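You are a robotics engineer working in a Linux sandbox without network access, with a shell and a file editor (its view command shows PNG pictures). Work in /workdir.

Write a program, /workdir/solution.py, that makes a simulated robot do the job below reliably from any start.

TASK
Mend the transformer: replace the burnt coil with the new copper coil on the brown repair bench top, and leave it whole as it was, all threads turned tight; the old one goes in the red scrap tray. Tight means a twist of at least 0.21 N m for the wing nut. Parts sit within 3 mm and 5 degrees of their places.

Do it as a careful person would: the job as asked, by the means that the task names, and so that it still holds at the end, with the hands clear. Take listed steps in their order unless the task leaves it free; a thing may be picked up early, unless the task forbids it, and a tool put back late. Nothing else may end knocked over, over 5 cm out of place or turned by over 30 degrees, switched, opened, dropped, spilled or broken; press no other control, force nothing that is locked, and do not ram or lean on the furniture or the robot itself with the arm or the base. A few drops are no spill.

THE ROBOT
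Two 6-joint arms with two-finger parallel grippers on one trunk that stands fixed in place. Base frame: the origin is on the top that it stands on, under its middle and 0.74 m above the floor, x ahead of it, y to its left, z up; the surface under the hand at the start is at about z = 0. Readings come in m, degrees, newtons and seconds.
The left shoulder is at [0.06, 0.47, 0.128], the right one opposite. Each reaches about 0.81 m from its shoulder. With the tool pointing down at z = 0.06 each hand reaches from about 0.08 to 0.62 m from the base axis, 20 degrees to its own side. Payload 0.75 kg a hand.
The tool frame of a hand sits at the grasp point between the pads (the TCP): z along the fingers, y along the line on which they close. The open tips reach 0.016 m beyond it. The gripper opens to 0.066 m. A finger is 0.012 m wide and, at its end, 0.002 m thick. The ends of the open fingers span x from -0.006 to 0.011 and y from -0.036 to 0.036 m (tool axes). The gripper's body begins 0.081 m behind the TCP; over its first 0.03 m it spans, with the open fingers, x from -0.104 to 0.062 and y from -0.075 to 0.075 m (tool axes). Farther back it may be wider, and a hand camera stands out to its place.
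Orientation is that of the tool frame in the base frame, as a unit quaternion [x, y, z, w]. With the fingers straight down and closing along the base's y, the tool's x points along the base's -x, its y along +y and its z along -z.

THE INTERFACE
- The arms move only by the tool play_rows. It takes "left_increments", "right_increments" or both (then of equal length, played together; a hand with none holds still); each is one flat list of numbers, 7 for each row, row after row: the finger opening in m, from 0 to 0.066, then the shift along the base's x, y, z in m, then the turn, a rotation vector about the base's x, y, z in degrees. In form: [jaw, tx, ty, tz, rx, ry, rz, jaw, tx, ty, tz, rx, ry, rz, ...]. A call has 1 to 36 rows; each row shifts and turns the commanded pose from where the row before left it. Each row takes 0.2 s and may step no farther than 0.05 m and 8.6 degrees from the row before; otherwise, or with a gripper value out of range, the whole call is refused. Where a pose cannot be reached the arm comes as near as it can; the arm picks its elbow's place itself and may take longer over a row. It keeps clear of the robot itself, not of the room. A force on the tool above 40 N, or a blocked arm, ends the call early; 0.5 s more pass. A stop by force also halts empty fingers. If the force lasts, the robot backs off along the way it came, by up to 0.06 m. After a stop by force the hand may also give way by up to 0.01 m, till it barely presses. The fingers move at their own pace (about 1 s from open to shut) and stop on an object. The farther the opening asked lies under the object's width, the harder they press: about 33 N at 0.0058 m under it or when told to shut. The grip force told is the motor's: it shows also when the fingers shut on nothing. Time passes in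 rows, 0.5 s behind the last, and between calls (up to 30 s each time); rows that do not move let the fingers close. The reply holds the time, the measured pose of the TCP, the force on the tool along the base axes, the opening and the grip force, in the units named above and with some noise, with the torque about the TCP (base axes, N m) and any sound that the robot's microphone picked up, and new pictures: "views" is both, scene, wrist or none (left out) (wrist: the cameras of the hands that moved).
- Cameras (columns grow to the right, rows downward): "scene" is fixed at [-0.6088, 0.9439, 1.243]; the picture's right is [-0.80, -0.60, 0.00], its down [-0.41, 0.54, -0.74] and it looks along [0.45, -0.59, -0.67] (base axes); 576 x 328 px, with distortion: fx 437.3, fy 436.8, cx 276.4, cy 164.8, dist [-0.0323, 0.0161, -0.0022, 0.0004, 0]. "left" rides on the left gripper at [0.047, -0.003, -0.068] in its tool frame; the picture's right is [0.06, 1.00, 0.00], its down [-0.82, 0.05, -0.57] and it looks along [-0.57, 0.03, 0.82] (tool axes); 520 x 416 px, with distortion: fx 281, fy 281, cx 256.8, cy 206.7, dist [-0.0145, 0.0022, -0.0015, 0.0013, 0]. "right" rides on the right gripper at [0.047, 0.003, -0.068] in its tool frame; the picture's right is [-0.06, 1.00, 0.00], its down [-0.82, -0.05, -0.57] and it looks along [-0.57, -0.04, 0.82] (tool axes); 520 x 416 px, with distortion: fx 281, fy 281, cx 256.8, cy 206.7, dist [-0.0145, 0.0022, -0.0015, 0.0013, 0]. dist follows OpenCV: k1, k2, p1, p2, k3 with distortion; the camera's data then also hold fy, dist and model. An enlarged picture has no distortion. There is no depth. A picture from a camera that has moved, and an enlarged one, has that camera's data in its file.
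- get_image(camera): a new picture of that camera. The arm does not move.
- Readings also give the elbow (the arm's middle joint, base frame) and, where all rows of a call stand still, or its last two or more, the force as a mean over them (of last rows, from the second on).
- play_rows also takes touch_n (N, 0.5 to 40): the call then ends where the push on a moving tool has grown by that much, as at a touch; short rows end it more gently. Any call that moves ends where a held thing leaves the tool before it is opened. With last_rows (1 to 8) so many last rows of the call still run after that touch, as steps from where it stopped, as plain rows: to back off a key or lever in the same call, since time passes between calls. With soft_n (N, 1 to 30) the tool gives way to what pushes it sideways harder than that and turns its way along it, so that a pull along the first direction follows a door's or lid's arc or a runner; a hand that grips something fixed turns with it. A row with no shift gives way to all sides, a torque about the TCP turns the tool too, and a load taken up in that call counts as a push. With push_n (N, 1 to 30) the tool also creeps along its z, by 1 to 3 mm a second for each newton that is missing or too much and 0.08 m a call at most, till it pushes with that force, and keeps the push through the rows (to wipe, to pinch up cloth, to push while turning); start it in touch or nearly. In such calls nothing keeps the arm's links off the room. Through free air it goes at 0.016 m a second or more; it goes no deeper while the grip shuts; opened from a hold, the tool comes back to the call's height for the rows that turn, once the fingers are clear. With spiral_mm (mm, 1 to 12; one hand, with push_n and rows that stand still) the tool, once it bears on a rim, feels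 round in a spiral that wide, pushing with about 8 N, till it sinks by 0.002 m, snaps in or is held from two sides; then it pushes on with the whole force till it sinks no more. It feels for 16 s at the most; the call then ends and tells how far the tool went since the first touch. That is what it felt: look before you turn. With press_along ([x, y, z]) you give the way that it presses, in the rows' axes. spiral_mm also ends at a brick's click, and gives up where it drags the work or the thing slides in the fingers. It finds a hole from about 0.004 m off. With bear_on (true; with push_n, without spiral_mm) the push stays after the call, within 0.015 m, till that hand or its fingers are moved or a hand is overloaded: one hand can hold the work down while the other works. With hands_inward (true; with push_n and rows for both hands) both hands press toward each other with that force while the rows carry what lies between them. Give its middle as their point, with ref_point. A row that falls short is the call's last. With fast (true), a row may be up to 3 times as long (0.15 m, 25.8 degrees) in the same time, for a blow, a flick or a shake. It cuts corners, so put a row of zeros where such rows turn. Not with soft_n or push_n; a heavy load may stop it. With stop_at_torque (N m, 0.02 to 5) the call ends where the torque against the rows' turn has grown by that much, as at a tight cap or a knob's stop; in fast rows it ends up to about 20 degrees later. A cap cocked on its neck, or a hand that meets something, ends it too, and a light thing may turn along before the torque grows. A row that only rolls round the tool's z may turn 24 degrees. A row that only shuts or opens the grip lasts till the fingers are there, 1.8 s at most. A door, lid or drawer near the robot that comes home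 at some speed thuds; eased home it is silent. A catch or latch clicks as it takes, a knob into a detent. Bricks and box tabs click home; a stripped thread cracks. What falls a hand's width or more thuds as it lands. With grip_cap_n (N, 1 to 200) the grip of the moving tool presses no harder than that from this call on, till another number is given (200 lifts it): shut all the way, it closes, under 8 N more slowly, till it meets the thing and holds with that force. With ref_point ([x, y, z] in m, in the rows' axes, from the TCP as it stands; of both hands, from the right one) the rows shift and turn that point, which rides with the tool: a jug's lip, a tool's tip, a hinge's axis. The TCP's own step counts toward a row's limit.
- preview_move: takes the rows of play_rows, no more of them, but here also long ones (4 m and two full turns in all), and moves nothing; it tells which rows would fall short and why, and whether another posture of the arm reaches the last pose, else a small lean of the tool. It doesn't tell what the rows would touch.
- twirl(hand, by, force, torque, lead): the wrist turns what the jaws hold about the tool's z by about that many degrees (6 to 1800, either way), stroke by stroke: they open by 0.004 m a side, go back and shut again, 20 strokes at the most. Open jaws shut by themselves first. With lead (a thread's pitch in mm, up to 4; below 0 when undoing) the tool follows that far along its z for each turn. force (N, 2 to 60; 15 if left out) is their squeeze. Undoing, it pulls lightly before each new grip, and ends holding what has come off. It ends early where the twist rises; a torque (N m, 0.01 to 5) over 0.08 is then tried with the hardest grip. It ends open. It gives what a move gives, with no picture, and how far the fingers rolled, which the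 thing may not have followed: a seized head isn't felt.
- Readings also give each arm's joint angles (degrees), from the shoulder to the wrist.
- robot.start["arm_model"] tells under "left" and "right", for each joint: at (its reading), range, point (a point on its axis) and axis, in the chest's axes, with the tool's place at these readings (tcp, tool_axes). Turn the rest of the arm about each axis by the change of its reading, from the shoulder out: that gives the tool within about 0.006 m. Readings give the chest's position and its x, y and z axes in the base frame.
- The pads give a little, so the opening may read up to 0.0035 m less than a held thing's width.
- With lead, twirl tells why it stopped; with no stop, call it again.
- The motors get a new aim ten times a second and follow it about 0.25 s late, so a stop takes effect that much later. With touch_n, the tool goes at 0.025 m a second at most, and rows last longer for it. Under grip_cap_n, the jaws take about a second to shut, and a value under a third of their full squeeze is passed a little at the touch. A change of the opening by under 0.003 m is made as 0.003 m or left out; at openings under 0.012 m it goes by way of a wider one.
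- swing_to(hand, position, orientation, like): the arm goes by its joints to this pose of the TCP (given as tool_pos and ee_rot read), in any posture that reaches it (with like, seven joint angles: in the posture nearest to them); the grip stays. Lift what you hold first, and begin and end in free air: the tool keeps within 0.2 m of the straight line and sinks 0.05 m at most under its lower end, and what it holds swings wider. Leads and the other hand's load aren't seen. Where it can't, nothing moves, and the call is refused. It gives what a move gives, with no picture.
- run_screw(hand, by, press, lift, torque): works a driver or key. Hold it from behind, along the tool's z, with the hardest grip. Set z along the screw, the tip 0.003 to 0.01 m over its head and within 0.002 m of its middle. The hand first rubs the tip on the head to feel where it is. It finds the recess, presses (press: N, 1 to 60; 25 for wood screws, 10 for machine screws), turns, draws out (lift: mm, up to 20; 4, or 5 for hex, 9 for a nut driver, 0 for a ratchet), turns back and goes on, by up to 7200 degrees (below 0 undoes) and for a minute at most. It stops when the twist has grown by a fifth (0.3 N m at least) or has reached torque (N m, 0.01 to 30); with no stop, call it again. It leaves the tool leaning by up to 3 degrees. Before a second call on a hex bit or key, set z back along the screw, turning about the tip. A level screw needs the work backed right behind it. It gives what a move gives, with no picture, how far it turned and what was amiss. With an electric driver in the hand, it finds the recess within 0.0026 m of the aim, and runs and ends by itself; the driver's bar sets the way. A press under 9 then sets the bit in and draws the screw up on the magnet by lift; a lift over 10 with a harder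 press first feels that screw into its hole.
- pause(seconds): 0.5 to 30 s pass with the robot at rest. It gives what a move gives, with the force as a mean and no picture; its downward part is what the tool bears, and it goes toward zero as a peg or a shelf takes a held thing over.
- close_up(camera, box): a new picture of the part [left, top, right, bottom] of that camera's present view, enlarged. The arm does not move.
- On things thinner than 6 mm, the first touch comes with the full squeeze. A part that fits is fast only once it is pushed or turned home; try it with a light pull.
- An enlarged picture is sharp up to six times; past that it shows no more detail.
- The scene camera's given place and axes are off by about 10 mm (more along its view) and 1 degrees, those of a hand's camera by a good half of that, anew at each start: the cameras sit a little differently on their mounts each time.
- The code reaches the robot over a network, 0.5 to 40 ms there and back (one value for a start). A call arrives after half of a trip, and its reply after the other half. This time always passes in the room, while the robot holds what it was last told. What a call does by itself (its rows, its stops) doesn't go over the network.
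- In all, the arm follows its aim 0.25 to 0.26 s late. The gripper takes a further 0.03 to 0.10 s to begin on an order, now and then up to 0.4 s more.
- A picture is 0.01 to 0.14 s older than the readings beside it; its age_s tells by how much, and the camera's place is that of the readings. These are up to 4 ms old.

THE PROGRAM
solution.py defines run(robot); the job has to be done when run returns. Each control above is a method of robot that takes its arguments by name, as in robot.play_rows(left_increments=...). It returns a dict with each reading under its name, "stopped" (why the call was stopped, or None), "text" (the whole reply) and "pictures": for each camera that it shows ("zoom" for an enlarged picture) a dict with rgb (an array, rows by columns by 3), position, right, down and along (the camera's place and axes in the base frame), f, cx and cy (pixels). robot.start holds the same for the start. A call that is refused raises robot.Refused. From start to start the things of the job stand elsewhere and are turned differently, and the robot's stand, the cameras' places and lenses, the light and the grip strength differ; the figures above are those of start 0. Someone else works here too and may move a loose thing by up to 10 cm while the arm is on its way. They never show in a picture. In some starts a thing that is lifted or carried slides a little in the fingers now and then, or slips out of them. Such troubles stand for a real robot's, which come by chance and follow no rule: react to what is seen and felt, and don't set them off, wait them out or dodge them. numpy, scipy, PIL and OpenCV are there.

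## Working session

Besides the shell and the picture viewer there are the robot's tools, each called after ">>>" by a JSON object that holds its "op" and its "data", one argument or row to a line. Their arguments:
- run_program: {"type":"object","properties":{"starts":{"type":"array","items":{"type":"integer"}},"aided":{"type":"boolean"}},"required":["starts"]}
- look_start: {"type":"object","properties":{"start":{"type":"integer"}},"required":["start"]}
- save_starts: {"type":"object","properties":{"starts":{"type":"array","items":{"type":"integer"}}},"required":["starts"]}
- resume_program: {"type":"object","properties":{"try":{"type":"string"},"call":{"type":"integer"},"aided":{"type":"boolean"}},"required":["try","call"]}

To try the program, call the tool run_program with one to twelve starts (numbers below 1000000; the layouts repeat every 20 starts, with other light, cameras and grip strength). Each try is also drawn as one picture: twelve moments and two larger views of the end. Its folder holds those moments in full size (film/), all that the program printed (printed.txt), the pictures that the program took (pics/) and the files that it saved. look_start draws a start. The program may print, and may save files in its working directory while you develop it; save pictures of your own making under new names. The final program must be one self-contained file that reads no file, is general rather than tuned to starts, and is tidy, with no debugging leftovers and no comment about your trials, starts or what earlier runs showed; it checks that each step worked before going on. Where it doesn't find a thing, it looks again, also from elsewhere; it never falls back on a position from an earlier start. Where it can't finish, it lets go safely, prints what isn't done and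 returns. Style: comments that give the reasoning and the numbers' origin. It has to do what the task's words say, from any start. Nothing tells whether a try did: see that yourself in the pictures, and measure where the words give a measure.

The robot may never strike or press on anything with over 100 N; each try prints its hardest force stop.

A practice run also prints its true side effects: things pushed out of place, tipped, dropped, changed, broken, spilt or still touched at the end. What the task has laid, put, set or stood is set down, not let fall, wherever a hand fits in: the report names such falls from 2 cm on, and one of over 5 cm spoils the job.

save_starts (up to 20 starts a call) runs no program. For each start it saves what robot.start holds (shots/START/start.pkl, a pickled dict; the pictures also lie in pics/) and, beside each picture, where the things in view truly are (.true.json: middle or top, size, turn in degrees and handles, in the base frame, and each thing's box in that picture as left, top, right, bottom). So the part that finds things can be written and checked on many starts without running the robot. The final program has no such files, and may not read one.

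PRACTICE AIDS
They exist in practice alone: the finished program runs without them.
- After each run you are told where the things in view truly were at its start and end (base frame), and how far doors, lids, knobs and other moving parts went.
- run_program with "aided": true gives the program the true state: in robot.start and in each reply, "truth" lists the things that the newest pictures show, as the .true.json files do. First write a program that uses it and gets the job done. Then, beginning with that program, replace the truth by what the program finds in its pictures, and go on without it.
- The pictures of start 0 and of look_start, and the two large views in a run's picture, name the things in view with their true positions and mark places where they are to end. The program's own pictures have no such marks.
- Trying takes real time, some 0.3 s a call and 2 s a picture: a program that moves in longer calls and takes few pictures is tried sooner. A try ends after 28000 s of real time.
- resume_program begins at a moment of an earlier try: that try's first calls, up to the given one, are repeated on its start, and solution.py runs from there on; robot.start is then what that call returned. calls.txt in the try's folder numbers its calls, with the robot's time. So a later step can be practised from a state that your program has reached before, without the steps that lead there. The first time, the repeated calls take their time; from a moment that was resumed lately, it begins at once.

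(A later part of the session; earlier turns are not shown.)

```bash
cd /workdir && sed -n 1,350p dev/p5_job.py
```

```text
# ---------------------------------------------------------------- planning

PITCH = 1 * MM
HALF_TURN = at(0, turn=np.pi)
SAFE = 0.135


class Slipped(Exception):
    """A hand no longer holds its part as it did."""


class Missing(Exception):
    """A part is not where it was."""


class Lost(Exception):
    """The transformer is not where it was."""


def excess(x):
    return np.maximum(x, 0) ** 2


class Planner(Cell):
    def where(self, part):
        return part.T if part.fitted is None else self.core() @ part.fitted

    def clearance(self, P, without=None):
        """How far the points P are from everything on the bench but the given part."""
        room = self.bench.clearance(P)
        if self.core_guess is None:
            return room
        boxes = [(self.where(part), part.size + UP * 7 * MM * (part.shape is COIL)) for part in self.parts
                 if part is not without and self.where(part) is not None]
        boxes += [(self.core() @ at(x), np.array(size) * MM) for x, size in (
            (0, (200, 84, 4.5)), (0, (160, 49, COIL_Z)), (0, (132, 28, LEG_TOP)),
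            (-STUD_X, (10, 10, STUD_TOP)), (STUD_X, (10, 10, STUD_TOP)))]
        for T, size in boxes:
            out = np.abs(apply(inv(T), P) - UP * size[2] / 2) - size / 2
            room = np.minimum(room, np.linalg.norm(np.maximum(out, 0), axis=-1) + np.minimum(out.max(-1), 0))
        return room

    def crowding(self, poses, points, want, without=None):
        """A cost for each pose: 1 where the points riding on it lack 1 cm of the wanted room, 4 for 2 cm."""
        poses = np.array(poses)
        P = points @ poses[:, :3, :3].transpose(0, 2, 1) + poses[:, None, :3, 3]
        return excess((want - self.clearance(P, without).min(1)) / 0.01)

    @staticmethod
    def strain(hand, T):
        """A cost for a stretched or folded arm and a twisted wrist, once the tool is lifted from T."""
        _, radius, twist = hand.polar(T)
        return excess(np.array([(hand.stretch(pose([*T[:2, 3], 0.19], T)) - 0.555) / 0.02, (0.22 - radius) / 0.05,
                                (abs(twist) - 70 * DEG) / (50 * DEG), (abs(twist) - 150 * DEG) / (3 * DEG)])).sum()

    def effort(self, hand, part, T):
        """The cost of having the tool at T to take or to leave the part."""
        return self.crowding([T], hand_points(part.opening), 0.02, part)[0] + self.strain(hand, T)

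    def best_way(self, hand, part, T, grip):
        """The cost and the pose of the part at T or at T after half a turn, whichever is better with this grip."""
        # Every part looks the same both ways round; still, one that was in before had better go back as it was.
        penalty = 8.0 if part.shape in (BAR, CHANNEL) else 0.0
        ways = [(self.effort(hand, part, S @ grip) + extra, S) for S, extra in ((T, 0.0), (T @ HALF_TURN, penalty))]
        return min(ways, key=lambda way: way[0])

    @staticmethod
    def facing(hand, T, relative, twist):
        """T or T after half a turn, whichever gives the wrist more nearly this twist."""
        return min(T, T @ HALF_TURN, key=lambda S: abs(hand.polar(S @ relative)[2] - twist))

    def grip_pose(self, hand, nut, twist):
        return self.facing(hand, self.where(nut), nut.grip(), twist) @ nut.grip()

    def plan_grip(self, part, goal=None):
        """The cost, the hand and the grip that best take a part to the goal, or else to a place on the bench."""
        options = []
        for hand in self.hands:
            parking = self.parking(hand, part, part.grip())[0] if goal is None else 0.0
            for lean in np.arange(-20, 21, 5) * DEG if part.shape is COIL else [0.0]:
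                for grip in (part.grip(lean), HALF_TURN @ part.grip(lean)):
                    cost = self.effort(hand, part, self.where(part) @ grip) + (lean / (12 * DEG)) ** 2
                    cost += parking if goal is None else self.best_way(hand, part, goal, grip)[0]
                    options.append((cost, hand, grip))
        best = min(options, key=lambda option: option[0])  #dev
        note(self, 'plan', part.name, '%.1f' % best[0], best[1].side, 'twist %.0f lean %.0f' % (best[1].polar(self.where(part) @ best[2])[2] / DEG, np.arcsin(best[2][2, 0]) / DEG), [round(float(min(o[0] for o in options if o[1] is h)), 1) for h in self.hands])  #dev
        return min(options, key=lambda option: option[0])

    def parking(self, hand, part, grip):
        """The cost and the pose of the best free place on the bench where this hand can lay the part."""
        spots, costs = [], []
        for azimuth in np.arange(-95, 96, 4) * DEG - hand.sign * np.pi / 2:
            for radius in np.arange(0.22, 0.47, 0.02):
                p = [*(hand.shoulder[:2] + radius * np.array([np.cos(azimuth), np.sin(azimuth)])), 0]
                # The nearer the transformer, the better the hand knows its own place.
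                far = np.linalg.norm(self.core()[:3, 3] - p) / 0.4 + excess((0.28 - radius) / 0.1)
                for twist in np.arange(-75, 76, 25) * DEG:
                    spots.append(pose(p, rz(azimuth + twist + np.pi * (grip[1, 1] < 0))))
                    costs.append(far + 0.3 * twist ** 2)
        costs += self.crowding(spots, part.footprint(), 0.045, part)
        costs += self.crowding(spots, apply(grip, hand_points(part.opening)), 0.035, part)
        return costs.min(), spots[costs.argmin()]

    def fly(self, hand, T, height):
        """Bring the tool to T, no lower on the way than the height, and higher where things stand in it."""
        points = hand_points(max(hand.width, hand.jaw))
        if hand.held:
            points = np.vstack([points, apply(hand.held.in_hand, hand.held.footprint())])

        def cost(route):
            poses = [moved(A, gap(A, B) * s) for A, B in zip(route[1:-2], route[2:-1])
                     for s in np.linspace(0, 1, 2 + int(np.linalg.norm(gap(A, B)[:3]) / 0.03))] + route[1:2]
            return self.crowding(poses, points, 0.02).max() + max(S[2, 3] for S in route) / 0.1

        for _ in range(3):
            routes = [hand.route(T, height + extra) for extra in np.arange(0, max(0.37 - height, 0.01), 0.03)]
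            route = min(routes, key=cost)
            note(self, ' fly %s top %.3f cost %.1f' % (hand.side, max(S[2, 3] for S in route), cost(route) - max(S[2, 3] for S in route) / 0.1))  #dev
            stopped = hand.move(*route[1:])
            if hand.held:
                self.check_grip(hand)
            if not stopped:
                return
            note(self, 'STOPPED', stopped)  #dev
            height = max(height, hand.tool()[2, 3]) + 0.05
        raise Failed('the way of the %s hand is blocked' % hand.side)

    def check_grip(self, hand):
        if abs(hand.width - hand.held.size[1] + 2 * MM) > 4 * MM or hand.squeeze < 10:
            note(self, 'GRIP', hand.width, hand.squeeze)  #dev
            raise Slipped(hand)

    def rest(self, hand):
        T = down([0.14, hand.sign * 0.28, 0.24], -hand.sign * 75 * DEG)
        if np.linalg.norm(gap(hand.tool(), T)[:3]) > 0.075:
            self.fly(hand, T, 0.2)

    def use(self, hand):
        """Only one hand works at a time; the other waits on its own side."""
        for other in self.hands:
            if other is not hand:
                self.rest(other)


# ---------------------------------------------------------------- looking

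class Scout(Planner):
    def sketch(self):
        """The transformer's main outlines, enough for a first search."""
        s = Shape().box((-100, 100), (-42, 42), (0, 4.5), edges='t')
        if self.channel.fitted is not None:
            return s.box((-80, 80), (-26, 26), (4.5, 78), edges='').box((-100, 100), (-17.5, 17.5), (88, 99), edges='t')
        return s.box((-78, 78), (-26, 26), (4.5, 78), edges='t')

    def find_core(self):
        """Look from both sides until two pictures agree on it, which the leaflet's drawings cannot make them do."""
        sightings = []
        for x, turn in ((0.16, 88), (0.22, 110), (0.1, 65), (0.28, 85), (0.05, 95), (0.16, 40)):
            fresh = []
            for hand in self.hands:
                self.fly(hand, down([x, hand.sign * 0.26, 0.31 + 0.045 * bool(hand.held)], -hand.sign * turn * DEG), 0.31)
                view = hand.look()[0]
                hand.brown = hand.brown or (view.wood[0], 0.05)
                spread = np.r_[8 * MM, 8 * MM, 15 * MM, 4 * DEG, 4 * DEG, 5 * DEG]
                fits = [Fit(self.assembly(), [view], T, spread, apply(T, UP * 0.06)).search() for T in hunt(self.sketch(), view)]
                fit = max(fits, key=lambda f: f.match, default=None)
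                note(self, 'sighting', hand.side, [(round(f.match, 2), f.T[:2, 3].round(3).tolist()) for f in fits])  #dev
                keep(self, 'sight', [view], [(self.assembly(), fit.T)] if fit else [])  #dev
                if fit and fit.match > 0.52:
                    fresh.append((fit, hand, view))
                    sightings.append(fit)
            for fit, _, _ in sorted(fresh, key=lambda sighting: -sighting[0].match):
                if sum(np.linalg.norm(gap(fit.T, other.T)[:2]) < 0.06 for other in sightings) >= 2:
                    before = at(0, turn=-np.pi / 2) if self.core_guess is None else self.core()
                    self.reset_core(fit.T if fit.T[:3, 0] @ before[:3, 0] > 0 else fit.T @ HALF_TURN)
                    for _, hand, view in sorted(fresh, key=lambda sighting: -sighting[0].match):
                        g = hand.learn_pose([view], least=0.55)
                        note(self, 'learnt', g.match, mmdeg(g.x), mmdeg(gap(np.eye(4), self.core())))  #dev
                    return
        raise Failed('the transformer is nowhere to be seen')

    def calibrate(self, hand):
        """Three views of the transformer teach the hand its errors. Returns them."""
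        self.use(hand)
        end = np.sign(apply(inv(self.core()), hand.shoulder)[0])
        heading, mounted, good = hand.polar(self.core() @ at(end * 136))[0], False, []
        for x, z, twist in ((136, 200, 0), (86, 170, 80), (86, 170, -80), (110, 190, 40), (110, 190, -40)):
            hand.move(*hand.route(down(apply(self.core(), at(end * x, 0, z)[:3, 3]), heading + twist * DEG), z * MM)[1:])
            views = hand.look()
            if not mounted:
                for side in (-1, 1):
                    views += hand.look(apply(hand.tool(), [0, side * 0.04, 0]), 2, whole=False)
                f = hand.learn_mount(views)
                mounted = f.good
                note(self, 'mount', f.match, mmdeg(f.x))  #dev
            g = hand.learn_pose(views[:1], least=0.5)
            note(self, 'pose', g.match, mmdeg(g.x))  #dev
            keep(self, 'cal', views[:1], [(self.assembly(), self.core())])  #dev
            if g.good:
                good.append(views[0])
            elif not good:
                break
            if mounted and len(good) >= 3:
                return good
        raise Lost()

    def scan(self, hand):
        """Views of the hand's half of the bench, from above everything on it."""
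        self.use(hand)
        z = 0.31 + 0.045 * bool(hand.held)
        for x, y, twists in ((0.31, 0.2, (90, 135)), (0.17, 0.25, (135, 45, -45, -135)), (-0.1, 0.25, (-135, -45, 45, 135))):
            p = [x, hand.sign * y, z]
            for twist in twists:
                self.fly(hand, down(p, hand.polar(pose(p))[0] - hand.sign * twist * DEG), z)
                yield hand.look()[0]

    def circle(self, hand, T):
        """Views all round the place T, from as low as there is room for the hand to turn."""
        self.use(hand)
        azimuth, radius, _ = hand.polar(T)
        p = hand.shoulder[:2] + np.clip(radius, 0.24, 0.46) * np.array([np.cos(azimuth), np.sin(azimuth)])
        for twist in np.array([0, 115, -115]) * DEG:
            poses = [down([*p, z], azimuth + twist) for z in (0.2, 0.23, 0.26, 0.29, 0.32)]
            self.fly(hand, poses[self.crowding(poses, hand_points(OPEN), 0.02).argmin()], 0.2)
            yield hand.look()[0]

    def spot(self, part, view):
        """The best fit of a loose part anywhere in the view, if there is a credible one."""
        fits = []
        for T in hunt(part.shape, view, keep=3):
            fit = Fit(part.shape, [view], T, np.r_[6 * MM, 6 * MM, 4 * MM, 1.5 * DEG, 1.5 * DEG, 8 * DEG]).search(600, 2)
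            if fit.match < part.least + 0.17 or fit.count < 20:
                continue
            # A drawing has no bench round it, and a thing that is known already is not the one sought.
            ring = part.footprint(0.012)
            ring = ring[np.any(np.abs(ring[:, :2]) > part.size[:2] / 2 + 0.011, 1)]
            other, bare = view.cluttered(apply(fit.T, ring[~part.shape.hides(apply(inv(fit.T), view.T[:3, 3]), ring)]))
            taken = any(known is not part and known.shape is part.shape and self.where(known) is not None
                        and np.linalg.norm(gap(self.where(known), fit.T)[:2]) < 0.02 for known in self.parts)
            coloured = True
            if part is self.tray:
                coloured = view.tint(apply(fit.T, 0.5 * part.footprint()))[0] > 0.2
            elif part is self.new:
                _, yellow, bright = view.tint(apply(fit.T, FLANGE))
                coloured = bright > 0.1 and yellow < 0.1
            note(self, '   spot', part.name, '%.2f n%d' % (fit.match, fit.count), fit.T[:3, 3], bare.sum(), other.sum(), taken, coloured)  #dev
            if bare.sum() > 0.7 * other.sum() and coloured and not taken:
                fits.append(fit)
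        return max(fits, key=lambda f: f.match, default=None)

    def survey(self):
        """Map the bench, tell the burnt coil by its dark flange, and find the tray and the new coil."""
        views, shades = [], []
        for hand in self.hands:
            close = self.calibrate(hand)
            for view in close:
                strips = [apply(self.where(coil), FLANGE[np.abs(FLANGE[:, 1]) > 0.02]) for coil in self.coils]
                strips = [P[view.sample(view.regions[0], P) & ~Shape().add(CHANNEL, self.where(self.channel)).hides(view.T[:3, 3], P)]
                          for P in strips]
                shades.append([view.tint(P)[2] if len(P) else np.nan for P in strips])
            views += close[:1] + list(self.scan(hand))
        shades = np.ma.median(np.ma.masked_invalid(shades), 0).filled(np.inf)
        self.burnt = self.coils[shades.argmin()]
        self.burnt.name, self.new.seat = 'burnt coil', self.burnt.seat
        note(self, 'shades', shades)  #dev
        for view in views:
            self.bench.carve(view)
        self.bench.forget(self.core(), np.array([0.2, 0.084]))
        for part in (self.tray, self.new):
            fits = []
            for view in views:
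                fits += filter(None, [self.spot(part, view)])
                if fits and fits[-1].match > 0.75:
                    break
            if fits:
                fit = max(fits, key=lambda f: f.match)
                part.T = level(fit.T)
            else:
                self.locate(part, self.core())
            self.bench.forget(part.T, part.size)
            note(self, 'found', part.name, mmdeg(gap(np.eye(4), part.T)))  #dev

    def locate(self, part, near):
        """Find a part again: first round the place where it was, then all over the bench."""
        hand, other = sorted(self.hands, key=lambda hand: hand.polar(near)[1])
        part.T = part.fitted = None
        for views in (self.circle(hand, near), self.scan(hand), self.scan(other)):
            for view in views:
                fit = self.spot(part, view)
                keep(self, 'locate', [view], [(part.shape, fit.T)] if fit else [])  #dev
                if fit:
                    part.T = level(fit.T if fit.T[:3, 0] @ near[:3, 0] > 0 else fit.T @ HALF_TURN)
                    note(self, 'LOCATED', part.name, mmdeg(gap(np.eye(4), part.T)), 'was', mmdeg(gap(np.eye(4), near)))  #dev
                    return
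        raise Failed('the %s is nowhere to be seen' % part.name)

    def see_core(self, hand, views, without=None):
        fit = hand.learn_pose(views, without)
        note(self, '   core %.2f n%d' % (fit.match, fit.count), mmdeg(fit.x))  #dev
        if not fit.good and fit.count >= 40:
            keep(self, 'badcore', views, [(self.assembly(), self.core())])  #dev
            raise Lost()

    def see(self, hand, part):
        """Look at a part where it is thought to be and correct its pose."""
        views = hand.inspect(part, self.where(part))
        if part.fitted is None:
            spread = np.r_[7 * MM, 7 * MM, 4 * MM, 1.2 * DEG, 1.2 * DEG, 6 * DEG]
        else:
            self.see_core(hand, views, without=part)
            spread = np.r_[1 * MM, 1 * MM, 1.5 * MM, 0.5 * DEG, 0.5 * DEG, 1 * DEG]
            for view in views:
                view.cover = Shape().add(view.cover).add(self.assembly(without=part), self.core(), edges=False)
        turns = [0]
        if part.shape is NUT:
            # A nut need not have followed the fingers.
            views, spread[5], turns = views[1:], 10 * DEG, [0, 25, -25, 50, -50, 75, -75]
        fits = []
        for turn in turns:
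            fits.append(Fit(part.shape, views, self.where(part) @ at(0, turn=turn * DEG), spread).search())
            if fits[-1].match > 0.55:
                break
        fit = max(fits, key=lambda f: f.match)
        note(self, '   see %s %.2f n%d (%d)' % (part.name, fit.match, fit.count, len(fits)), mmdeg(fit.x), *([] if part.fitted is None else ['off seat', mmdeg(gap(part.seat, inv(self.core()) @ fit.T))]))  #dev
        keep(self, 'see', views, [(part.shape, fit.T)] + ([] if part.fitted is None else [(self.assembly(part), self.core())]))  #dev
        if fit.match < part.least:
            raise Missing(part)
        if part.fitted is None:
            part.T = fit.T
        elif part.shape is NUT:
            part.fitted = pose([*part.seat[:2, 3], self.gauge(views, fit.T)], rz(yaw_of(inv(self.core()) @ fit.T)))
        else:
            part.fitted = inv(self.core()) @ fit.T

    def gauge(self, views, T):
        """The height of a nut seen at T, from how far the stud's end stands out of it."""
        height = (inv(self.core()) @ T)[2, 3]
        for view in views:
            view.cover = Shape().add(NUT, T)
        axes = np.kron(np.eye(2), T[:3, :3])
        spread = np.r_[0.05 * MM, 0.05 * MM, 1.2 * MM, [0.01 * DEG] * 3]
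        end = Fit(STUD_END, views, T @ pose(UP * (STUD_TOP * MM - height)), axes * spread ** 2 @ axes.T).search()
        note(self, '   gauge %.2f n%d %.2f' % (end.match, end.count, 15.13 - (inv(T) @ end.T)[2, 3] / MM))  #dev
        return (STUD_TOP + 0.13) * MM - (inv(T) @ end.T)[2, 3] if end.match > 0.4 else height

    def see_load(self, hand, core=False):
        self.check_grip(hand)
        part = hand.held
```

```bash
cd /workdir && sed -n 351,700p dev/p5_job.py; cat dev/devhead.py dev/exp.py dev/logwrap.py
```

```text
        views = hand.inspect(part, hand.tool() @ part.in_hand)
        fit = hand.learn_load(views)
        note(self, '   load %.2f n%d' % (fit.match, fit.count), mmdeg(fit.x), 'in hand', mmdeg(gap(part.grip(), (HALF_TURN if part.in_hand[1, 1] < 0 else np.eye(4)) @ inv(part.in_hand))))  #dev
        keep(self, 'load', views, [(self.assembly(), self.core())], hand)  #dev
        if not fit.good:
            raise Slipped(hand)
        if core:
            self.see_core(hand, views)
        return views[0]


# ---------------------------------------------------------------- the job

class Job(Scout):
    def take(self, hand, part, grip):
        self.use(hand)
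        hand.jaw = part.opening
        above = part.size[2] - part.tips + 0.012
        self.fly(hand, shifted(self.where(part) @ grip, UP * (above + 0.025)), SAFE + 0.03)
        self.see(hand, part)
        hand.place(shifted(self.where(part) @ grip, UP * above), tol=1.5 * MM, tol_z=3 * MM, tilt=1.5 * DEG, yaw=1.5 * DEG)
        self.see(hand, part)
        n = hand.place(self.where(part) @ grip, tol=0.9 * MM, tol_z=1.3 * MM)
        hand.grip(part.size[1] - 8 * MM)
        note(self, 'gripped', part.name, n, hand.width, hand.squeeze, mmdeg(gap(self.where(part) @ grip, hand.tool())))  #dev
        self.lift(hand, part)

    def lift(self, hand, part):
        """Raise the part in the jaws straight up until it is clear of everything."""
        T = self.where(part)
        rise = 0.03 if part.fitted is None else part.entry + 0.012 - T[2, 3]
        part.in_hand = inv(hand.tool()) @ T
        part.fitted, part.T, part.moved = None, None, True
        hand.hold(part)
        self.check_grip(hand)
        start = hand.tool()  #dev
        stopped = hand.move(shifted(hand.tool(), UP * rise), step=0.006)
        note(self, 'lifted', stopped, mmdeg(gap(start, hand.tool())), 'F', hand.force)  #dev
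        self.see_load(hand)

    def carry(self, hand, T):
        """Bring the held part to T, its foot higher than the studs on the way."""
        goal = T @ inv(hand.held.in_hand)
        self.fly(hand, goal, SAFE + goal[2, 3] - T[2, 3])

    def press(self, hand):
        """Lower the held part until it rests. Returns its height then."""
        for _ in range(6):
            height = (hand.tool() @ hand.held.in_hand)[2, 3]
            went = hand.dip(8 * MM, rows=3)
            note(self, '   dip from %.1f went %.1f' % (height / MM, went / MM), hand.force)  #dev
            if went < 2.5 * MM:
                break
        self.check_grip(hand)
        return height - went

    def let_go(self, hand):
        part = hand.held
        hand.hold(None)
        hand.relax()
        hand.grip(part.opening)
        hand.move(shifted(hand.tool(), UP * (part.size[2] - part.tips + 0.015)), step=0.008)

    def set_down(self, hand, T):
        part = hand.held
        self.carry(hand, shifted(T, UP * 0.04))
        self.see_load(hand)
        hand.place(shifted(T, UP * 0.008) @ inv(part.in_hand), tol=4 * MM, tol_z=3 * MM, yaw=3 * DEG)
        self.press(hand)
        part.T = hand.tool() @ part.in_hand
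        self.let_go(hand)
        self.see(hand, part)

    def park(self, hand):
        """Lay the held part on a place that is seen to be free just before."""
        part = hand.held
        for _ in range(4):
            cost, T = self.parking(hand, part, inv(part.in_hand))
            note(self, 'parking', part.name, '%.1f' % cost, mmdeg(gap(np.eye(4), T)))  #dev
            self.carry(hand, shifted(T, UP * SAFE))
            P = apply(T, part.footprint(0.015))
            other, bare = self.see_load(hand).cluttered(P)
            note(self, '   free?', other.sum(), bare.sum(), len(P))  #dev
            if other.sum() <= 0.15 * bare.sum():
                break
            self.bench.block(P[other], 0.07)
        self.set_down(hand, T)

    # ------------------------------------------------------------ fitting

    def fit_on(self, hand):
        """Set the held part on its seat; it stays in the jaws."""
        part = hand.held
        long = part.size[0] > 0.1
        if part.shape is NUT:
            seat = inv(self.core()) @ self.facing(hand, self.core() @ part.seat, inv(part.in_hand), np.pi / 2)
        else:
            seat = inv(self.core()) @ self.best_way(hand, part, self.core() @ part.seat, inv(part.in_hand))[1]
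        yaw = 0.5 * MM / (part.size[0] / 2)

        def over(z, aside=(0, 0)):
            return self.core() @ pose([seat[0, 3] + aside[0], seat[1, 3] + aside[1], z], seat)

        def bring(z, aside=(0, 0), tol=1 * MM):
            return hand.place(over(z, aside) @ inv(part.in_hand), tol=tol, yaw=yaw, point=part.in_hand[:3, 3])

        # A long part hides the transformer under it, so the hand takes its bearings from beside it.
        high = max(part.entry, STUD_TOP * MM * long) + 0.01
        beside = (0, -0.03 * long * np.sign(self.core()[0, 1]))
        self.carry(hand, over(high, beside))
        self.see_load(hand, core=True)
        if long:
            bring(high, beside, 2 * MM)
            self.see_load(hand, core=True)
            bring(high)
        for aside in np.array([(0, 0), (0, 0), (1, 0), (-1, 0), (0, 1), (0, -1), (2, 0), (-2, 0)]) * part.play:
            for _ in range(3):
                n = bring(part.entry + 3.5 * MM, aside, 0.35 * MM)
                self.see_load(hand, core=part is not self.channel)
                error = gap(hand.tool() @ part.in_hand, over(part.entry + 3.5 * MM, aside))
                note(self, 'align', n, mmdeg(error))  #dev
                if np.all(np.abs(error) < [0.5 * MM, 0.5 * MM, 2.5 * MM, 1.5 * DEG, 1.5 * DEG, 1.4 * yaw]):
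                    break
            before = part.in_hand
            went = hand.dip(11 * MM, rows=4)
            if long:
                self.see_load(hand)
            # Caught at one end, a long part swivels between the pads while its middle goes on down.
            now = inv(self.core()) @ hand.tool() @ part.in_hand
            caught = min(abs(gap(before, part.in_hand)[4]), abs(now[2, 0])) * part.size[0] / 2
            depth = part.entry - now[2, 3] - caught
            note(self, 'entered', aside / MM, went / MM, depth / MM, caught / MM, hand.force)  #dev
            if depth > 3 * MM:
                break
            hand.dip(-6 * MM)
        else:
            raise Failed('the %s does not go on' % part.name)
        if part.shape is not NUT:
            stopped = hand.move(over(seat[2, 3] + 2 * MM) @ inv(part.in_hand), step=0.005)
            note(self, 'down', stopped, mmdeg(gap(over(seat[2, 3]), hand.tool() @ part.in_hand)), hand.force)  #dev
        height = self.press(hand)
        note(self, 'rests at', height / MM, mmdeg(gap(over(seat[2, 3]), hand.tool() @ part.in_hand)))  #dev
        part.fitted = inv(self.core()) @ over(height if part.shape is NUT else seat[2, 3])

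    @staticmethod
    def seated(part):
        if part.fitted is None:
            return False
        off = inv(part.seat) @ part.fitted
        sideways = abs(off[1, 3]) + abs(off[1, 0]) * part.size[0] / 2
        return abs(off[0, 3]) < 2.2 * MM and sideways < 2.2 * MM and abs(off[2, 3]) + abs(off[2, 0]) * part.size[0] / 2 < 3 * MM

    # ------------------------------------------------------------ the nuts

    def go_to_nut(self, nut, twist):
        hand = min(self.hands, key=lambda hand: hand.polar(self.where(nut))[1])
        self.use(hand)
        hand.jaw = nut.opening
        if np.linalg.norm(gap(hand.tool(), self.where(nut))[:2]) > 0.01:
            self.fly(hand, shifted(self.grip_pose(hand, nut, twist), UP * 0.028), SAFE + 0.02)
        return hand

    def meet(self, hand, nut, twist, hub=False):
        """Look at the nut and stand ready, at its wing tips or across its hub."""
        self.see(hand, nut)
        grip = down(UP * 0.019, np.pi / 2) if hub else nut.grip()
        goal = self.facing(hand, self.where(nut), grip, twist) @ grip
        turn = hand.polar(goal)[2] - hand.polar(hand.tool())[2]
        if abs(turn) > 1 * DEG:
            hand.rows(hand.roll_rows(turn, 23 * DEG, nut.opening))
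        n = hand.place(goal, tol=(0.8 if hub else 1.0) * MM, tol_z=(1.0 if hub else 1.5) * MM, tilt=1.5 * DEG, yaw=2.5 * DEG)
        note(self, '   met %.1f' % (turn / DEG), n)  #dev

    def turned(self, nut, turn):
        nut.fitted = pose(UP * PITCH * turn / (2 * np.pi)) @ nut.fitted @ pose(R=rz(turn))

    def stroke(self, hand, nut, way, most=np.inf):
        """Grip the wing tips and turn till the wrist is a quarter turn past its middle (way 1 undoes)."""
        start = hand.polar(hand.tool())[2]
        turn = np.clip(way * np.pi / 2 - start, -most, most)
        rows = hand.roll_rows(turn, 23 * DEG, 0.025)
        rise = np.r_[0, 0, 0, PITCH * turn / (2 * np.pi) / len(rows), 0, 0, 0]
        stopped = hand.rows([np.r_[0.025, np.zeros(6)]] + [row + rise for row in rows])
        self.turned(nut, hand.polar(hand.tool())[2] - start)
        note(self, 'stroke %.0f' % (turn / DEG), stopped, 'w', hand.width, 'F', hand.force, 'T', hand.torque[2], mmdeg(gap(self.grip_pose(hand, nut, way * np.pi / 2), hand.tool())))  #dev
        return stopped

    def regrip(self, hand, nut, way):
        """Open, roll back and stand ready at the wing tips again."""
        turn = -way * np.pi / 2 - hand.polar(hand.tool())[2]
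        hand.rows([np.r_[nut.opening, np.zeros(6)]] + hand.roll_rows(turn, 23 * DEG, nut.opening))
        self.meet(hand, nut, -way * np.pi / 2)

    def wrench(self, nut, way, most, torque=np.inf):
        """Pinch the hub, so that the fingers' flanks drive the wings, and turn. Tells whether the torque was reached."""
        twist = -way * 70 * DEG
        hand = self.go_to_nut(nut, twist)
        self.meet(hand, nut, twist)
        self.meet(hand, nut, twist, hub=True)
        hand.grip(0.004)
        start, felt, stopped = hand.polar(hand.tool())[2], [0.0, 0.0], None
        end = way * min(way * start + most, 150 * DEG)
        while way * (end - hand.polar(hand.tool())[2]) > 5 * DEG and np.mean(felt[-2:]) < torque and not stopped and len(felt) < 80:
            step = (15 if way > 0 else np.clip((torque - felt[-1]) * 25, 3, 6)) * DEG
            stopped = hand.rows(hand.roll_rows(way * step, 8 * DEG, 0.004) + [np.r_[0.004, np.zeros(6)]] * 2)
            lead = abs(hand.ik(hand.command, hand.q)[5] - hand.q[5])
            felt.append((abs(hand.torque[2]) + lead * hand.STIFFNESS[5]) / 2)
        note(self, 'wrench %.0f' % ((hand.polar(hand.tool())[2] - start) / DEG), stopped, np.array(felt[2:]), hand.width)  #dev
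        self.turned(nut, hand.polar(hand.tool())[2] - start - way * 20 * DEG)
        hand.relax()
        hand.grip(nut.opening)
        return np.mean(felt[-2:]) >= torque

    def unscrew(self, nut):
        """Turn the nut until it comes up with a light pull, and lift it off."""
        if not nut.moved and nut.fitted[2, 3] < nut.seat[2, 3] + 0.3 * MM:
            self.wrench(nut, 1, 130 * DEG)
        hand = self.go_to_nut(nut, -np.pi / 2)
        self.meet(hand, nut, -np.pi / 2)
        for _ in range(30):
            stopped = self.stroke(hand, nut, 1)
            if not stopped and nut.fitted[2, 3] > nut.seat[2, 3] + 4.5 * MM:
                before = hand.command
                rose = -hand.dip(-7 * MM)
                note(self, '   tug', rose / MM, hand.force)  #dev
                if rose > 3.5 * MM:
                    nut.fitted = pose(UP * rose) @ nut.fitted
                    return self.lift(hand, nut)
                hand.aim([before])
            self.regrip(hand, nut, 1)
        raise Failed('a wing nut does not come off')

    def screw(self, hand, nut):
        """Turn the nut down from where it sits on its stud until it is nearly home."""
        for _ in range(30):
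            left = (nut.fitted[2, 3] - nut.seat[2, 3] - 0.1 * MM) / PITCH * 2 * np.pi
            if left < 15 * DEG:
                return
            self.stroke(hand, nut, -1, left)
            self.regrip(hand, nut, -1)
        raise Failed('a wing nut does not go down')

    # ------------------------------------------------------------ the steps

    def holder(self, part):
        return next((hand for hand in self.hands if hand.held is part), None)

    def lay_aside(self, part):
        if part.fitted is not None and part.shape is NUT:
            self.unscrew(part)
        elif part.fitted is not None:
            _, hand, grip = self.plan_grip(part)
            self.take(hand, part, grip)
        if self.holder(part):
            self.park(self.holder(part))

    def scrap(self, coil):
        if not self.holder(coil):
            if coil.fitted is None and np.all(np.abs((inv(self.tray.T) @ coil.T)[:2, 3]) < self.tray.size[:2] / 2):
                return
            _, hand, grip = self.plan_grip(coil, shifted(self.tray.T, UP * 0.03))
            self.take(hand, coil, grip)
        hand = self.holder(coil)

        def in_tray():
            T = pose([*self.tray.T[:2, 3], 4 * MM], rz(hand.polar(self.tray.T)[0]))
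            return self.facing(hand, T, inv(coil.in_hand), 0.0)

        self.carry(hand, shifted(in_tray(), UP * 0.17))
        self.see(hand, self.tray)
        self.set_down(hand, in_tray())

    def install(self, part):
        hand = self.holder(part)
        if hand is None and not (part.shape is NUT and part.fitted is not None):
            _, hand, grip = self.plan_grip(part, self.core() @ part.seat)
            self.take(hand, part, grip)
        if hand:
            self.fit_on(hand)
        if part.shape is NUT:
            if hand:
                hand.hold(None)
            else:
                hand = self.go_to_nut(part, np.pi / 2)
                self.meet(hand, part, np.pi / 2)
            return self.screw(hand, part)
        self.let_go(hand)
        self.see(hand, part)
        if not self.seated(part):
            raise Slipped(hand)

    def tighten(self, nut):
        for _ in range(4):
            if self.wrench(nut, -1, 2 * np.pi, 0.48):
                return
        raise Failed('a wing nut does not get tight')

    def recover(self, hand):
        part = hand.held
        if part is None:
            return
        snap(self, 'slip%04d' % len(self.robot.log), hand.tool()[:3, 3], 2)  #dev
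        T = hand.tool() @ part.in_hand
        hand.hold(None)
        hand.jaw = OPEN
        self.locate(part, T)

    def persist(self, step, *arguments):
        """Do a step; after a mishap, find what has got away and go on from there."""
        mishap = None
        for _ in range(8):
            try:
                if isinstance(mishap, Lost):
                    self.find_core()
                elif isinstance(mishap, Missing):
                    self.locate(mishap.args[0], self.where(mishap.args[0]))
                elif isinstance(mishap, Slipped):
                    self.recover(mishap.args[0])
                return step(*arguments)
            except (Lost, Missing, Slipped) as error:
                mishap = error
                note(self, 'MISHAP', type(error).__name__, step.__name__, [getattr(a, 'name', '') for a in error.args])  #dev
        raise Failed('too many mishaps')

    def begin(self):
        for hand in self.hands:
            hand.sync()
            hand.go(shifted(hand.T, [-0.02, 0, 0.04]))
        self.find_core()

    def finish(self):
        for hand in self.hands:
            self.rest(hand)

    def steps(self):
        yield self.begin,
        yield self.survey,
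        for part in (*self.nuts, self.channel, self.bar):
            yield self.lay_aside, part
        yield self.scrap, self.burnt
        for part in (self.new, self.bar, self.channel, *self.nuts):
            yield self.install, part
        for nut in (self.nuts[1], self.nuts[0], self.nuts[1]):
            yield self.tighten, nut
        yield self.finish,


import sys,pickle,os,io,time; sys.path.insert(0,'/workdir/dev')
from logwrap import Logged
np.set_printoptions(precision=2,suppress=True,linewidth=200)
def draw(view,items,k=1):
    im=cv2.resize(view.rgb[:,:,::-1],None,fx=k,fy=k,interpolation=cv2.INTER_CUBIC)
    for i,(shape,T) in enumerate(items):
        P,D=view.outline(shape,T,most=300)
        for u in view.project(apply(T,P)): cv2.circle(im,tuple(np.round(((u+0.5)*k-0.5)*16).astype(int)),10,[(255,0,0),(0,255,0),(255,0,255),(0,255,255)][i%4],-1,cv2.LINE_AA,4)
    return im
def mmdeg(x): return np.r_[x[:3]/MM,x[3:]/DEG]
def snap(c,name,point,times=6):
    v=c.sv; half=v.size/times/2; m=np.clip(v.project(point),half,v.size-half)
    r=c.call('close_up',camera='scene',box=[float(x) for x in np.r_[m-half,m+half]]); cv2.imwrite(name+'.png',r['pictures']['zoom']['rgb'][:,:,::-1])
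def truth(c,name):
    r=c.call('get_image',camera='scene')
    return [(t['centre'],t['yaw'],t['tilt']) for t in r['truth'] if t['name']==name]
class _P(pickle.Pickler):
    def persistent_id(s,o):
        if isinstance(o,Logged): return 'robot'
        if isinstance(o,(Shape,type)) or type(o).__name__=='function':
            for k,v in globals().items():
                if v is o and not k.startswith('_') and (isinstance(o,Shape) or getattr(o,'__module__',None)==Cell.__module__): return k
class _U(pickle.Unpickler):
    def persistent_load(s,k): return s.robot if k=='robot' else globals()[k]
def checkpoint(c,name):
    c.ncalls=c.robot.base+len(c.robot.log)-1
    with open('ck_%s.pkl'%name,'wb') as f: _P(f).dump(c)
    note(c,'== checkpoint',name,'call',c.ncalls)
def restore(robot,path):
    u=_U(open(path,'rb')); u.robot=robot; c=u.load(); robot.base=c.ncalls; return c
def note(c,*a):
    with open('notes.txt','a') as f: print('[%d %.0f]'%(c.robot.base+len(c.robot.log)-1,c.clock),*a,file=f)
def keep(c,name,views,items,hand=None):
    n=c.robot.base+len(c.robot.log)-1
    ims=[]
    for v in views:
        im=draw(v,items)
        if hand is not None and hand.held is not None:
            cover=v.cover; v.cover=Shape().add(finger_shape(hand.width),hand.tool(),edges=False)
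            T=hand.tool()@hand.held.in_hand; P,D=v.outline(hand.held.shape,T,most=300); v.cover=cover
            for u in v.project(apply(T,P)): cv2.circle(im,tuple(np.round(u*16).astype(int)),10,(0,255,0),-1,cv2.LINE_AA,4)
        ims.append(cv2.resize(im,(520,416)))
    cv2.imwrite('v%04d_%s.jpg'%(n,name),np.hstack(ims))
    if hand is not None and hand.held is not None: items=items+[(hand.held.shape,hand.tool()@hand.held.in_hand)]
    with open('v%04d_%s.pkl'%(n,name),'wb') as f: _P(f).dump(([(v.rgb,v.f,v.c,v.T,v.cover.solids) for v in views],[(s.solids,s.edges.astype(np.float32),T) for s,T in items], hand and (hand.tool(),hand.width)))

RESUME=None
STOP=None
def run(robot):
    import traceback
    robot=Logged(robot)
    if RESUME: c=restore(robot,RESUME)
    else:
        c=Job(robot); c.sv=View(robot.start['pictures']['scene']); c.step=0; c.clock=0; c.sv.__dict__.pop('smooth')
    try:
        for k,step in enumerate(c.steps()):
            if k<c.step: continue
            c.persist(*step); c.step+=1; checkpoint(c,'%02d'%k)
            if k==STOP: break
        print('done',c.step)
    except Exception as e:
        print('step',c.step,repr(e)); note(c,traceback.format_exc())
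    finally:
        robot.save()
import time, pickle, numpy as np
class Logged:
    """dev only: keeps every call and reply"""
    def __init__(s, robot):
        s._r=robot; s.base=0; s.start=robot.start; s.Refused=robot.Refused; s.log=[('start',{},s._strip(robot.start))]
    def _strip(s,r):
        r=dict(r); r['pictures']={c:{k:v for k,v in p.items() if k!='rgb'} for c,p in r.get('pictures',{}).items()}
        return r
    def __getattr__(s,name):
        f=getattr(s._r,name)
        def call(**kw):
            t=time.time(); r=f(**kw); s.log.append((name,kw,dict(s._strip(r),wall=(t,time.time(),time.process_time())))); return r
        return call
    def save(s):
        pickle.dump(s.log,open('log.pkl','wb'))
```

```bash
cd /workdir/runs/033_start18 && ls | grep -v '^v0' ; grep -n "checkpoint" notes.txt; awk -F'[][ ]' '$2>=285 && $2<=380' notes.txt | cut -c1-220
```

```text
calls.txt
film.png
log.pkl
notes.txt
printed.txt
slip0308.png
slip0353.png
solution.py
7:[8 18] == checkpoint 00 call 8
51:[68 161] == checkpoint 01 call 68
137:[172 372] == checkpoint 02 call 172
224:[289 572] == checkpoint 03 call 289
245:[310 606] == checkpoint 04 call 310
263:[336 650] == checkpoint 05 call 336
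414:    c.persist(*step); c.step+=1; checkpoint(c,'%02d'%k)
[289 572]    see wing nut 0.56 n337 (1) [ 0.85  0.07  0.83  2.49 -2.92  0.03]
[289 572] == checkpoint 03 call 289
[289 572] plan clamp channel 2.9 right twist 21 lean 0 [20.5, 2.9]
[289 572]  fly right top 0.165 cost 0.0
[292 579]    core 0.70 n724 [-0.01 -0.03  0.94 -0.02 -0.13  0.34]
[292 579]    see clamp channel 0.77 n474 (1) [ 0.18  1.76 -1.62  0.01 -0.05 -0.06] off seat [-1.76  0.19 -1.63  0.05  0.01 -0.06]
[295 582]    core 0.68 n681 [-0.45 -0.41 -0.09  0.4  -0.03  0.03]
[295 582]    see clamp channel 0.71 n496 (1) [-0.17 -1.22  0.95  0.02  0.02  0.03] off seat [-0.54  0.01 -0.67  0.03  0.03 -0.03]
[297 586] gripped clamp channel 0 0.0347 29.4 [ 0.04  0.07 -0.85 -0.39  0.33  0.08]
[298 588] lifted None [ 0.52  1.08 33.78  0.07  0.11 -0.1 ] F [ 1.6  4.1 -1.9]
[300 588]    load 0.75 n546 [-0.01  0.65 -0.49  0.36 -0.14 -0.22] in hand [-0.5  -0.03 -0.35  0.14  0.75  0.21]
[300 588] parking clamp channel 1.1 [ 319.54 -456.39    0.      0.      0.    158.  ]
[300 588]  fly right top 0.304 cost 0.2
[304 599]    load 0.60 n542 [-0.86  0.17 -0.16 -0.46 -0.21 -0.09] in hand [ 0.44  0.1  -0.2   0.35  1.11  0.09]
[304 599]    free? 0 0 65
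[304 599]  fly right top 0.157 cost 0.0
[307 602]    load 0.44 n542 [-0.08 -0.14  0.13 -0.09  0.13 -0.07] in hand [ 0.44  0.1  -0.2   0.35  1.11  0.09]
[307 602] MISHAP Slipped lay_aside ['']
[308 602]  fly right top 0.200 cost 0.0
[310 606]    spot clamp channel 0.71 n180 [ 0.36 -0.48 -0.  ] 24 1 False True
[310 606]    spot clamp channel 0.74 n141 [ 0.38 -0.23  0.  ] 10 0 False True
[310 606] LOCATED clamp channel [ 377.54 -233.37    0.      0.      0.     83.83] was [ 320.83 -456.75   43.35   -0.53   -0.29  157.69]
[310 606] == checkpoint 04 call 310
[310 606] plan laminated bar 5.0 right twist 21 lean 0 [22.6, 5.0]
[310 606]  fly right top 0.225 cost 0.0
[313 617]    core 0.68 n746 [ 0.14 -0.25  0.73  0.19 -0.09  0.14]
[313 617]    see laminated bar 0.89 n445 (1) [ 0.02  0.67 -0.99  0.08  0.01  0.02] off seat [-0.66  0.03 -0.99 -0.01  0.08  0.02]
[316 620]    core 0.75 n711 [-0.18 -0.02 -0.19  0.09  0.09  0.11]
[316 620]    see laminated bar 0.88 n468 (1) [-0.1   0.03  0.36 -0.21 -0.05 -0.05] off seat [-0.7  -0.07 -0.63  0.03 -0.14 -0.03]
[318 624] gripped laminated bar 0 0.0278 24.1 [-0.04 -0.4  -0.95 -0.48  0.33 -0.05]
[319 626] lifted None [ 0.69  2.56 28.53  0.34  0.24 -0.09] F [ 3.   8.3 -3.1]
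[321 626]    load 0.85 n501 [ 0.    0.59  0.12  0.31 -0.28  0.07] in hand [-0.93 -0.06 -1.07  0.28  0.78 -0.07]
[321 626] parking laminated bar 1.0 [ 317.96 -438.31    0.      0.      0.    162.  ]
[321 626]  fly right top 0.305 cost 0.2
[325 637]    load 0.91 n500 [ 0.21 -0.1   0.41 -0.11  0.53  0.05] in hand [-1.26 -0.03 -1.47  0.27  0.32 -0.05]
[325 637]    free? 0 0 44
[325 637]  fly right top 0.159 cost 0.0
[328 640]    load 0.91 n478 [-0.27  0.09 -3.5   0.05 -0.05 -0.03] in hand [-0.94  0.05  2.02 -0.06  0.35  0.03]
[331 646]    dip from 10.5 went 2.2 [-4.6  0.8  0.6]
[336 650]    see laminated bar 0.75 n561 (1) [  6.01  18.57 -11.95  -0.64  -0.8   -3.69]
[336 650] == checkpoint 05 call 336
[336 650] plan burnt coil 3.8 left twist -15 lean -20 [3.8, 29.8]
[336 650]  fly right top 0.240 cost 0.0
[337 658]  fly left top 0.242 cost 0.0
[340 662]    core 0.72 n788 [-0.8   0.15  0.85 -0.29  0.04  0.04]
[340 662]    see burnt coil 0.82 n1060 (1) [ 0.26 -0.51 -0.21  0.25  0.05 -0.14] off seat [ 0.51  0.26 -0.21 -0.04  0.26 -0.13]
[344 667]    core 0.73 n814 [ 0.48 -0.88 -0.17  0.22  0.06 -0.35]
[344 667]    see burnt coil 0.81 n1182 (1) [-0.27  0.53  0.27 -0.18 -0.09  0.18] off seat [-0.02 -0.01  0.06  0.05  0.08  0.05]
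[350 677] gripped burnt coil 4 0.0515 29.7 [-0.2   0.14  0.88  0.17  0.03 -0.08]
[352 681] lifted stopped in row 15 (left hand): the held thing left the tool; the commanded pose is now the measured one [ 0.83 -2.33 78.74 -1.79 -0.66  0.1 ] F [-2.4  6.5 -5.8]
[352 681] GRIP 0.0446 0.1
[352 681] MISHAP Slipped scrap ['']
[353 681]  fly left top 0.240 cost 0.0
[354 686]  fly right top 0.241 cost 0.0
[356 690]    spot burnt coil 0.77 n322 [ 0.21 -0.09  0.02] 1 12 False True
[356 690]  fly right top 0.200 cost 0.0
[358 697]    spot burnt coil 0.63 n381 [ 0.21 -0.15  0.  ] 0 10 True True
[358 697]  fly right top 0.200 cost 0.0
[361 708]    spot burnt coil 0.73 n376 [ 0.21 -0.09  0.  ] 0 12 False True
[361 708]    spot burnt coil 0.86 n356 [ 0.21 -0.09  0.03] 0 8 False True
[361 708]  fly right top 0.310 cost 0.0
[364 722]    spot burnt coil 0.79 n213 [ 0.21 -0.14  0.02] 0 8 True True
[364 722]    spot burnt coil 0.76 n189 [ 0.2  -0.03  0.01] 0 10 True True
[364 722]  fly right top 0.311 cost 0.0
[366 726]    spot burnt coil 0.78 n157 [-0.02 -0.24 -0.  ] 12 0 True True
[366 726]    spot burnt coil 0.78 n206 [ 0.21 -0.15  0.02] 1 10 True True
[366 726]  fly right top 0.310 cost 0.0
[368 730]    spot burnt coil 0.81 n172 [-0.02 -0.24 -0.  ] 7 0 True True
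[368 730]  fly right top 0.310 cost 0.0
[370 735]    spot burnt coil 0.81 n247 [-0.02 -0.24 -0.  ] 11 0 True True
[370 735]  fly right top 0.312 cost 0.0
[372 741]    spot burnt coil 0.73 n177 [ 0.21 -0.09  0.01] 0 8 False True
[372 741]    spot burnt coil 0.65 n185 [ 0.21 -0.08 -0.01] 0 9 False True
[372 741]  fly right top 0.310 cost 0.0
[374 746]  fly right top 0.312 cost 0.0
[376 752]    spot burnt coil 0.83 n225 [-0.02 -0.24  0.  ] 13 0 True True
[376 752]    spot burnt coil 0.63 n212 [-0.02 -0.23 -0.02] 10 3 True True
[376 752]  fly right top 0.311 cost 0.0
[378 757]    spot burnt coil 0.85 n250 [-0.02 -0.24  0.01] 13 0 True True
[378 757]    spot burnt coil 0.70 n249 [-0.02 -0.24  0.01] 10 3 True True
[378 757]  fly right top 0.310 cost 0.0
[380 763]  fly right top 0.312 cost 0.0
```

```bash
cd /workdir/runs/033_start18 && ls v02[89]* v03[0-6]* | grep jpg; cat /workdir/mont.py; cat /workdir/dev/t8.py
```

```text
v0280_load.jpg
v0289_see.jpg
v0292_see.jpg
v0295_see.jpg
v0300_load.jpg
v0304_load.jpg
v0307_load.jpg
v0310_locate.jpg
v0313_see.jpg
v0316_see.jpg
v0321_load.jpg
v0325_load.jpg
v0328_load.jpg
v0336_see.jpg
v0340_see.jpg
v0344_see.jpg
v0356_locate.jpg
v0358_locate.jpg
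v0361_locate.jpg
v0364_locate.jpg
v0366_locate.jpg
v0368_locate.jpg
import sys,cv2,numpy as np
def mont(files,out,cols=2,scale=1.0):
    ims=[cv2.imread(f) if isinstance(f,str) else f for f in files]
    if scale!=1: ims=[cv2.resize(i,None,fx=scale,fy=scale,interpolation=cv2.INTER_AREA if scale<1 else cv2.INTER_CUBIC) for i in ims]
    h=max(i.shape[0] for i in ims); w=max(i.shape[1] for i in ims)
    rows=(len(ims)+cols-1)//cols
    M=np.zeros((rows*h,cols*w,3),np.uint8)
    for k,i in enumerate(ims):
        M[k//cols*h:k//cols*h+i.shape[0],k%cols*w:k%cols*w+i.shape[1]]=i
        if isinstance(files[k],str):
            cv2.putText(M,files[k].split('/')[-1][:-4],(k%cols*w+3,k//cols*h+12),0,0.4,(0,255,255),1)
    cv2.imwrite(out,M)
if __name__=='__main__':
    mont(sys.argv[4:],sys.argv[1],int(sys.argv[2]),float(sys.argv[3]))
import sys,runpy; sys.path.insert(0,"/workdir")
g=runpy.run_path('/workdir/solution.py'); globals().update({k:v for k,v in g.items() if not k.startswith('__')})
from mont import mont
def load(f):
    u=g['_U'](open(f,'rb')); vs,items,h=u.load(); out=[]
    for rgb,f_,c,T,sol in vs:
        v=View(dict(rgb=rgb,f=f_,cx=c[0],cy=c[1],position=T[:3,3],right=T[:3,0],down=T[:3,1],along=T[:3,2])); v.cover.solids=sol; out.append(v)
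    its=[]
    for sol,e,T in items:
        s=Shape(); s.solids=sol; s.edges=e.astype(float); its.append((s,T))
    return out,its,h
if __name__=='__main__':
    ims=[]
    for f in sys.argv[1:]:
        vs,its,h=load(f)
        for v in vs:
            v.cover.solids=v.cover.solids[:4]; ims.append(draw(v,its,1.7*520/v.size[0]))
    mont(ims,'/tmp/m.png',2)
```

```bash
cd /workdir/runs/033_start18 && python3 /workdir/mont.py /tmp/m.png 1 1.0 v0304_load.jpg v0307_load.jpg v0310_locate.jpg; cat printed.txt | tail -30
```

```text
step 6 Failed('the burnt coil is nowhere to be seen')
```

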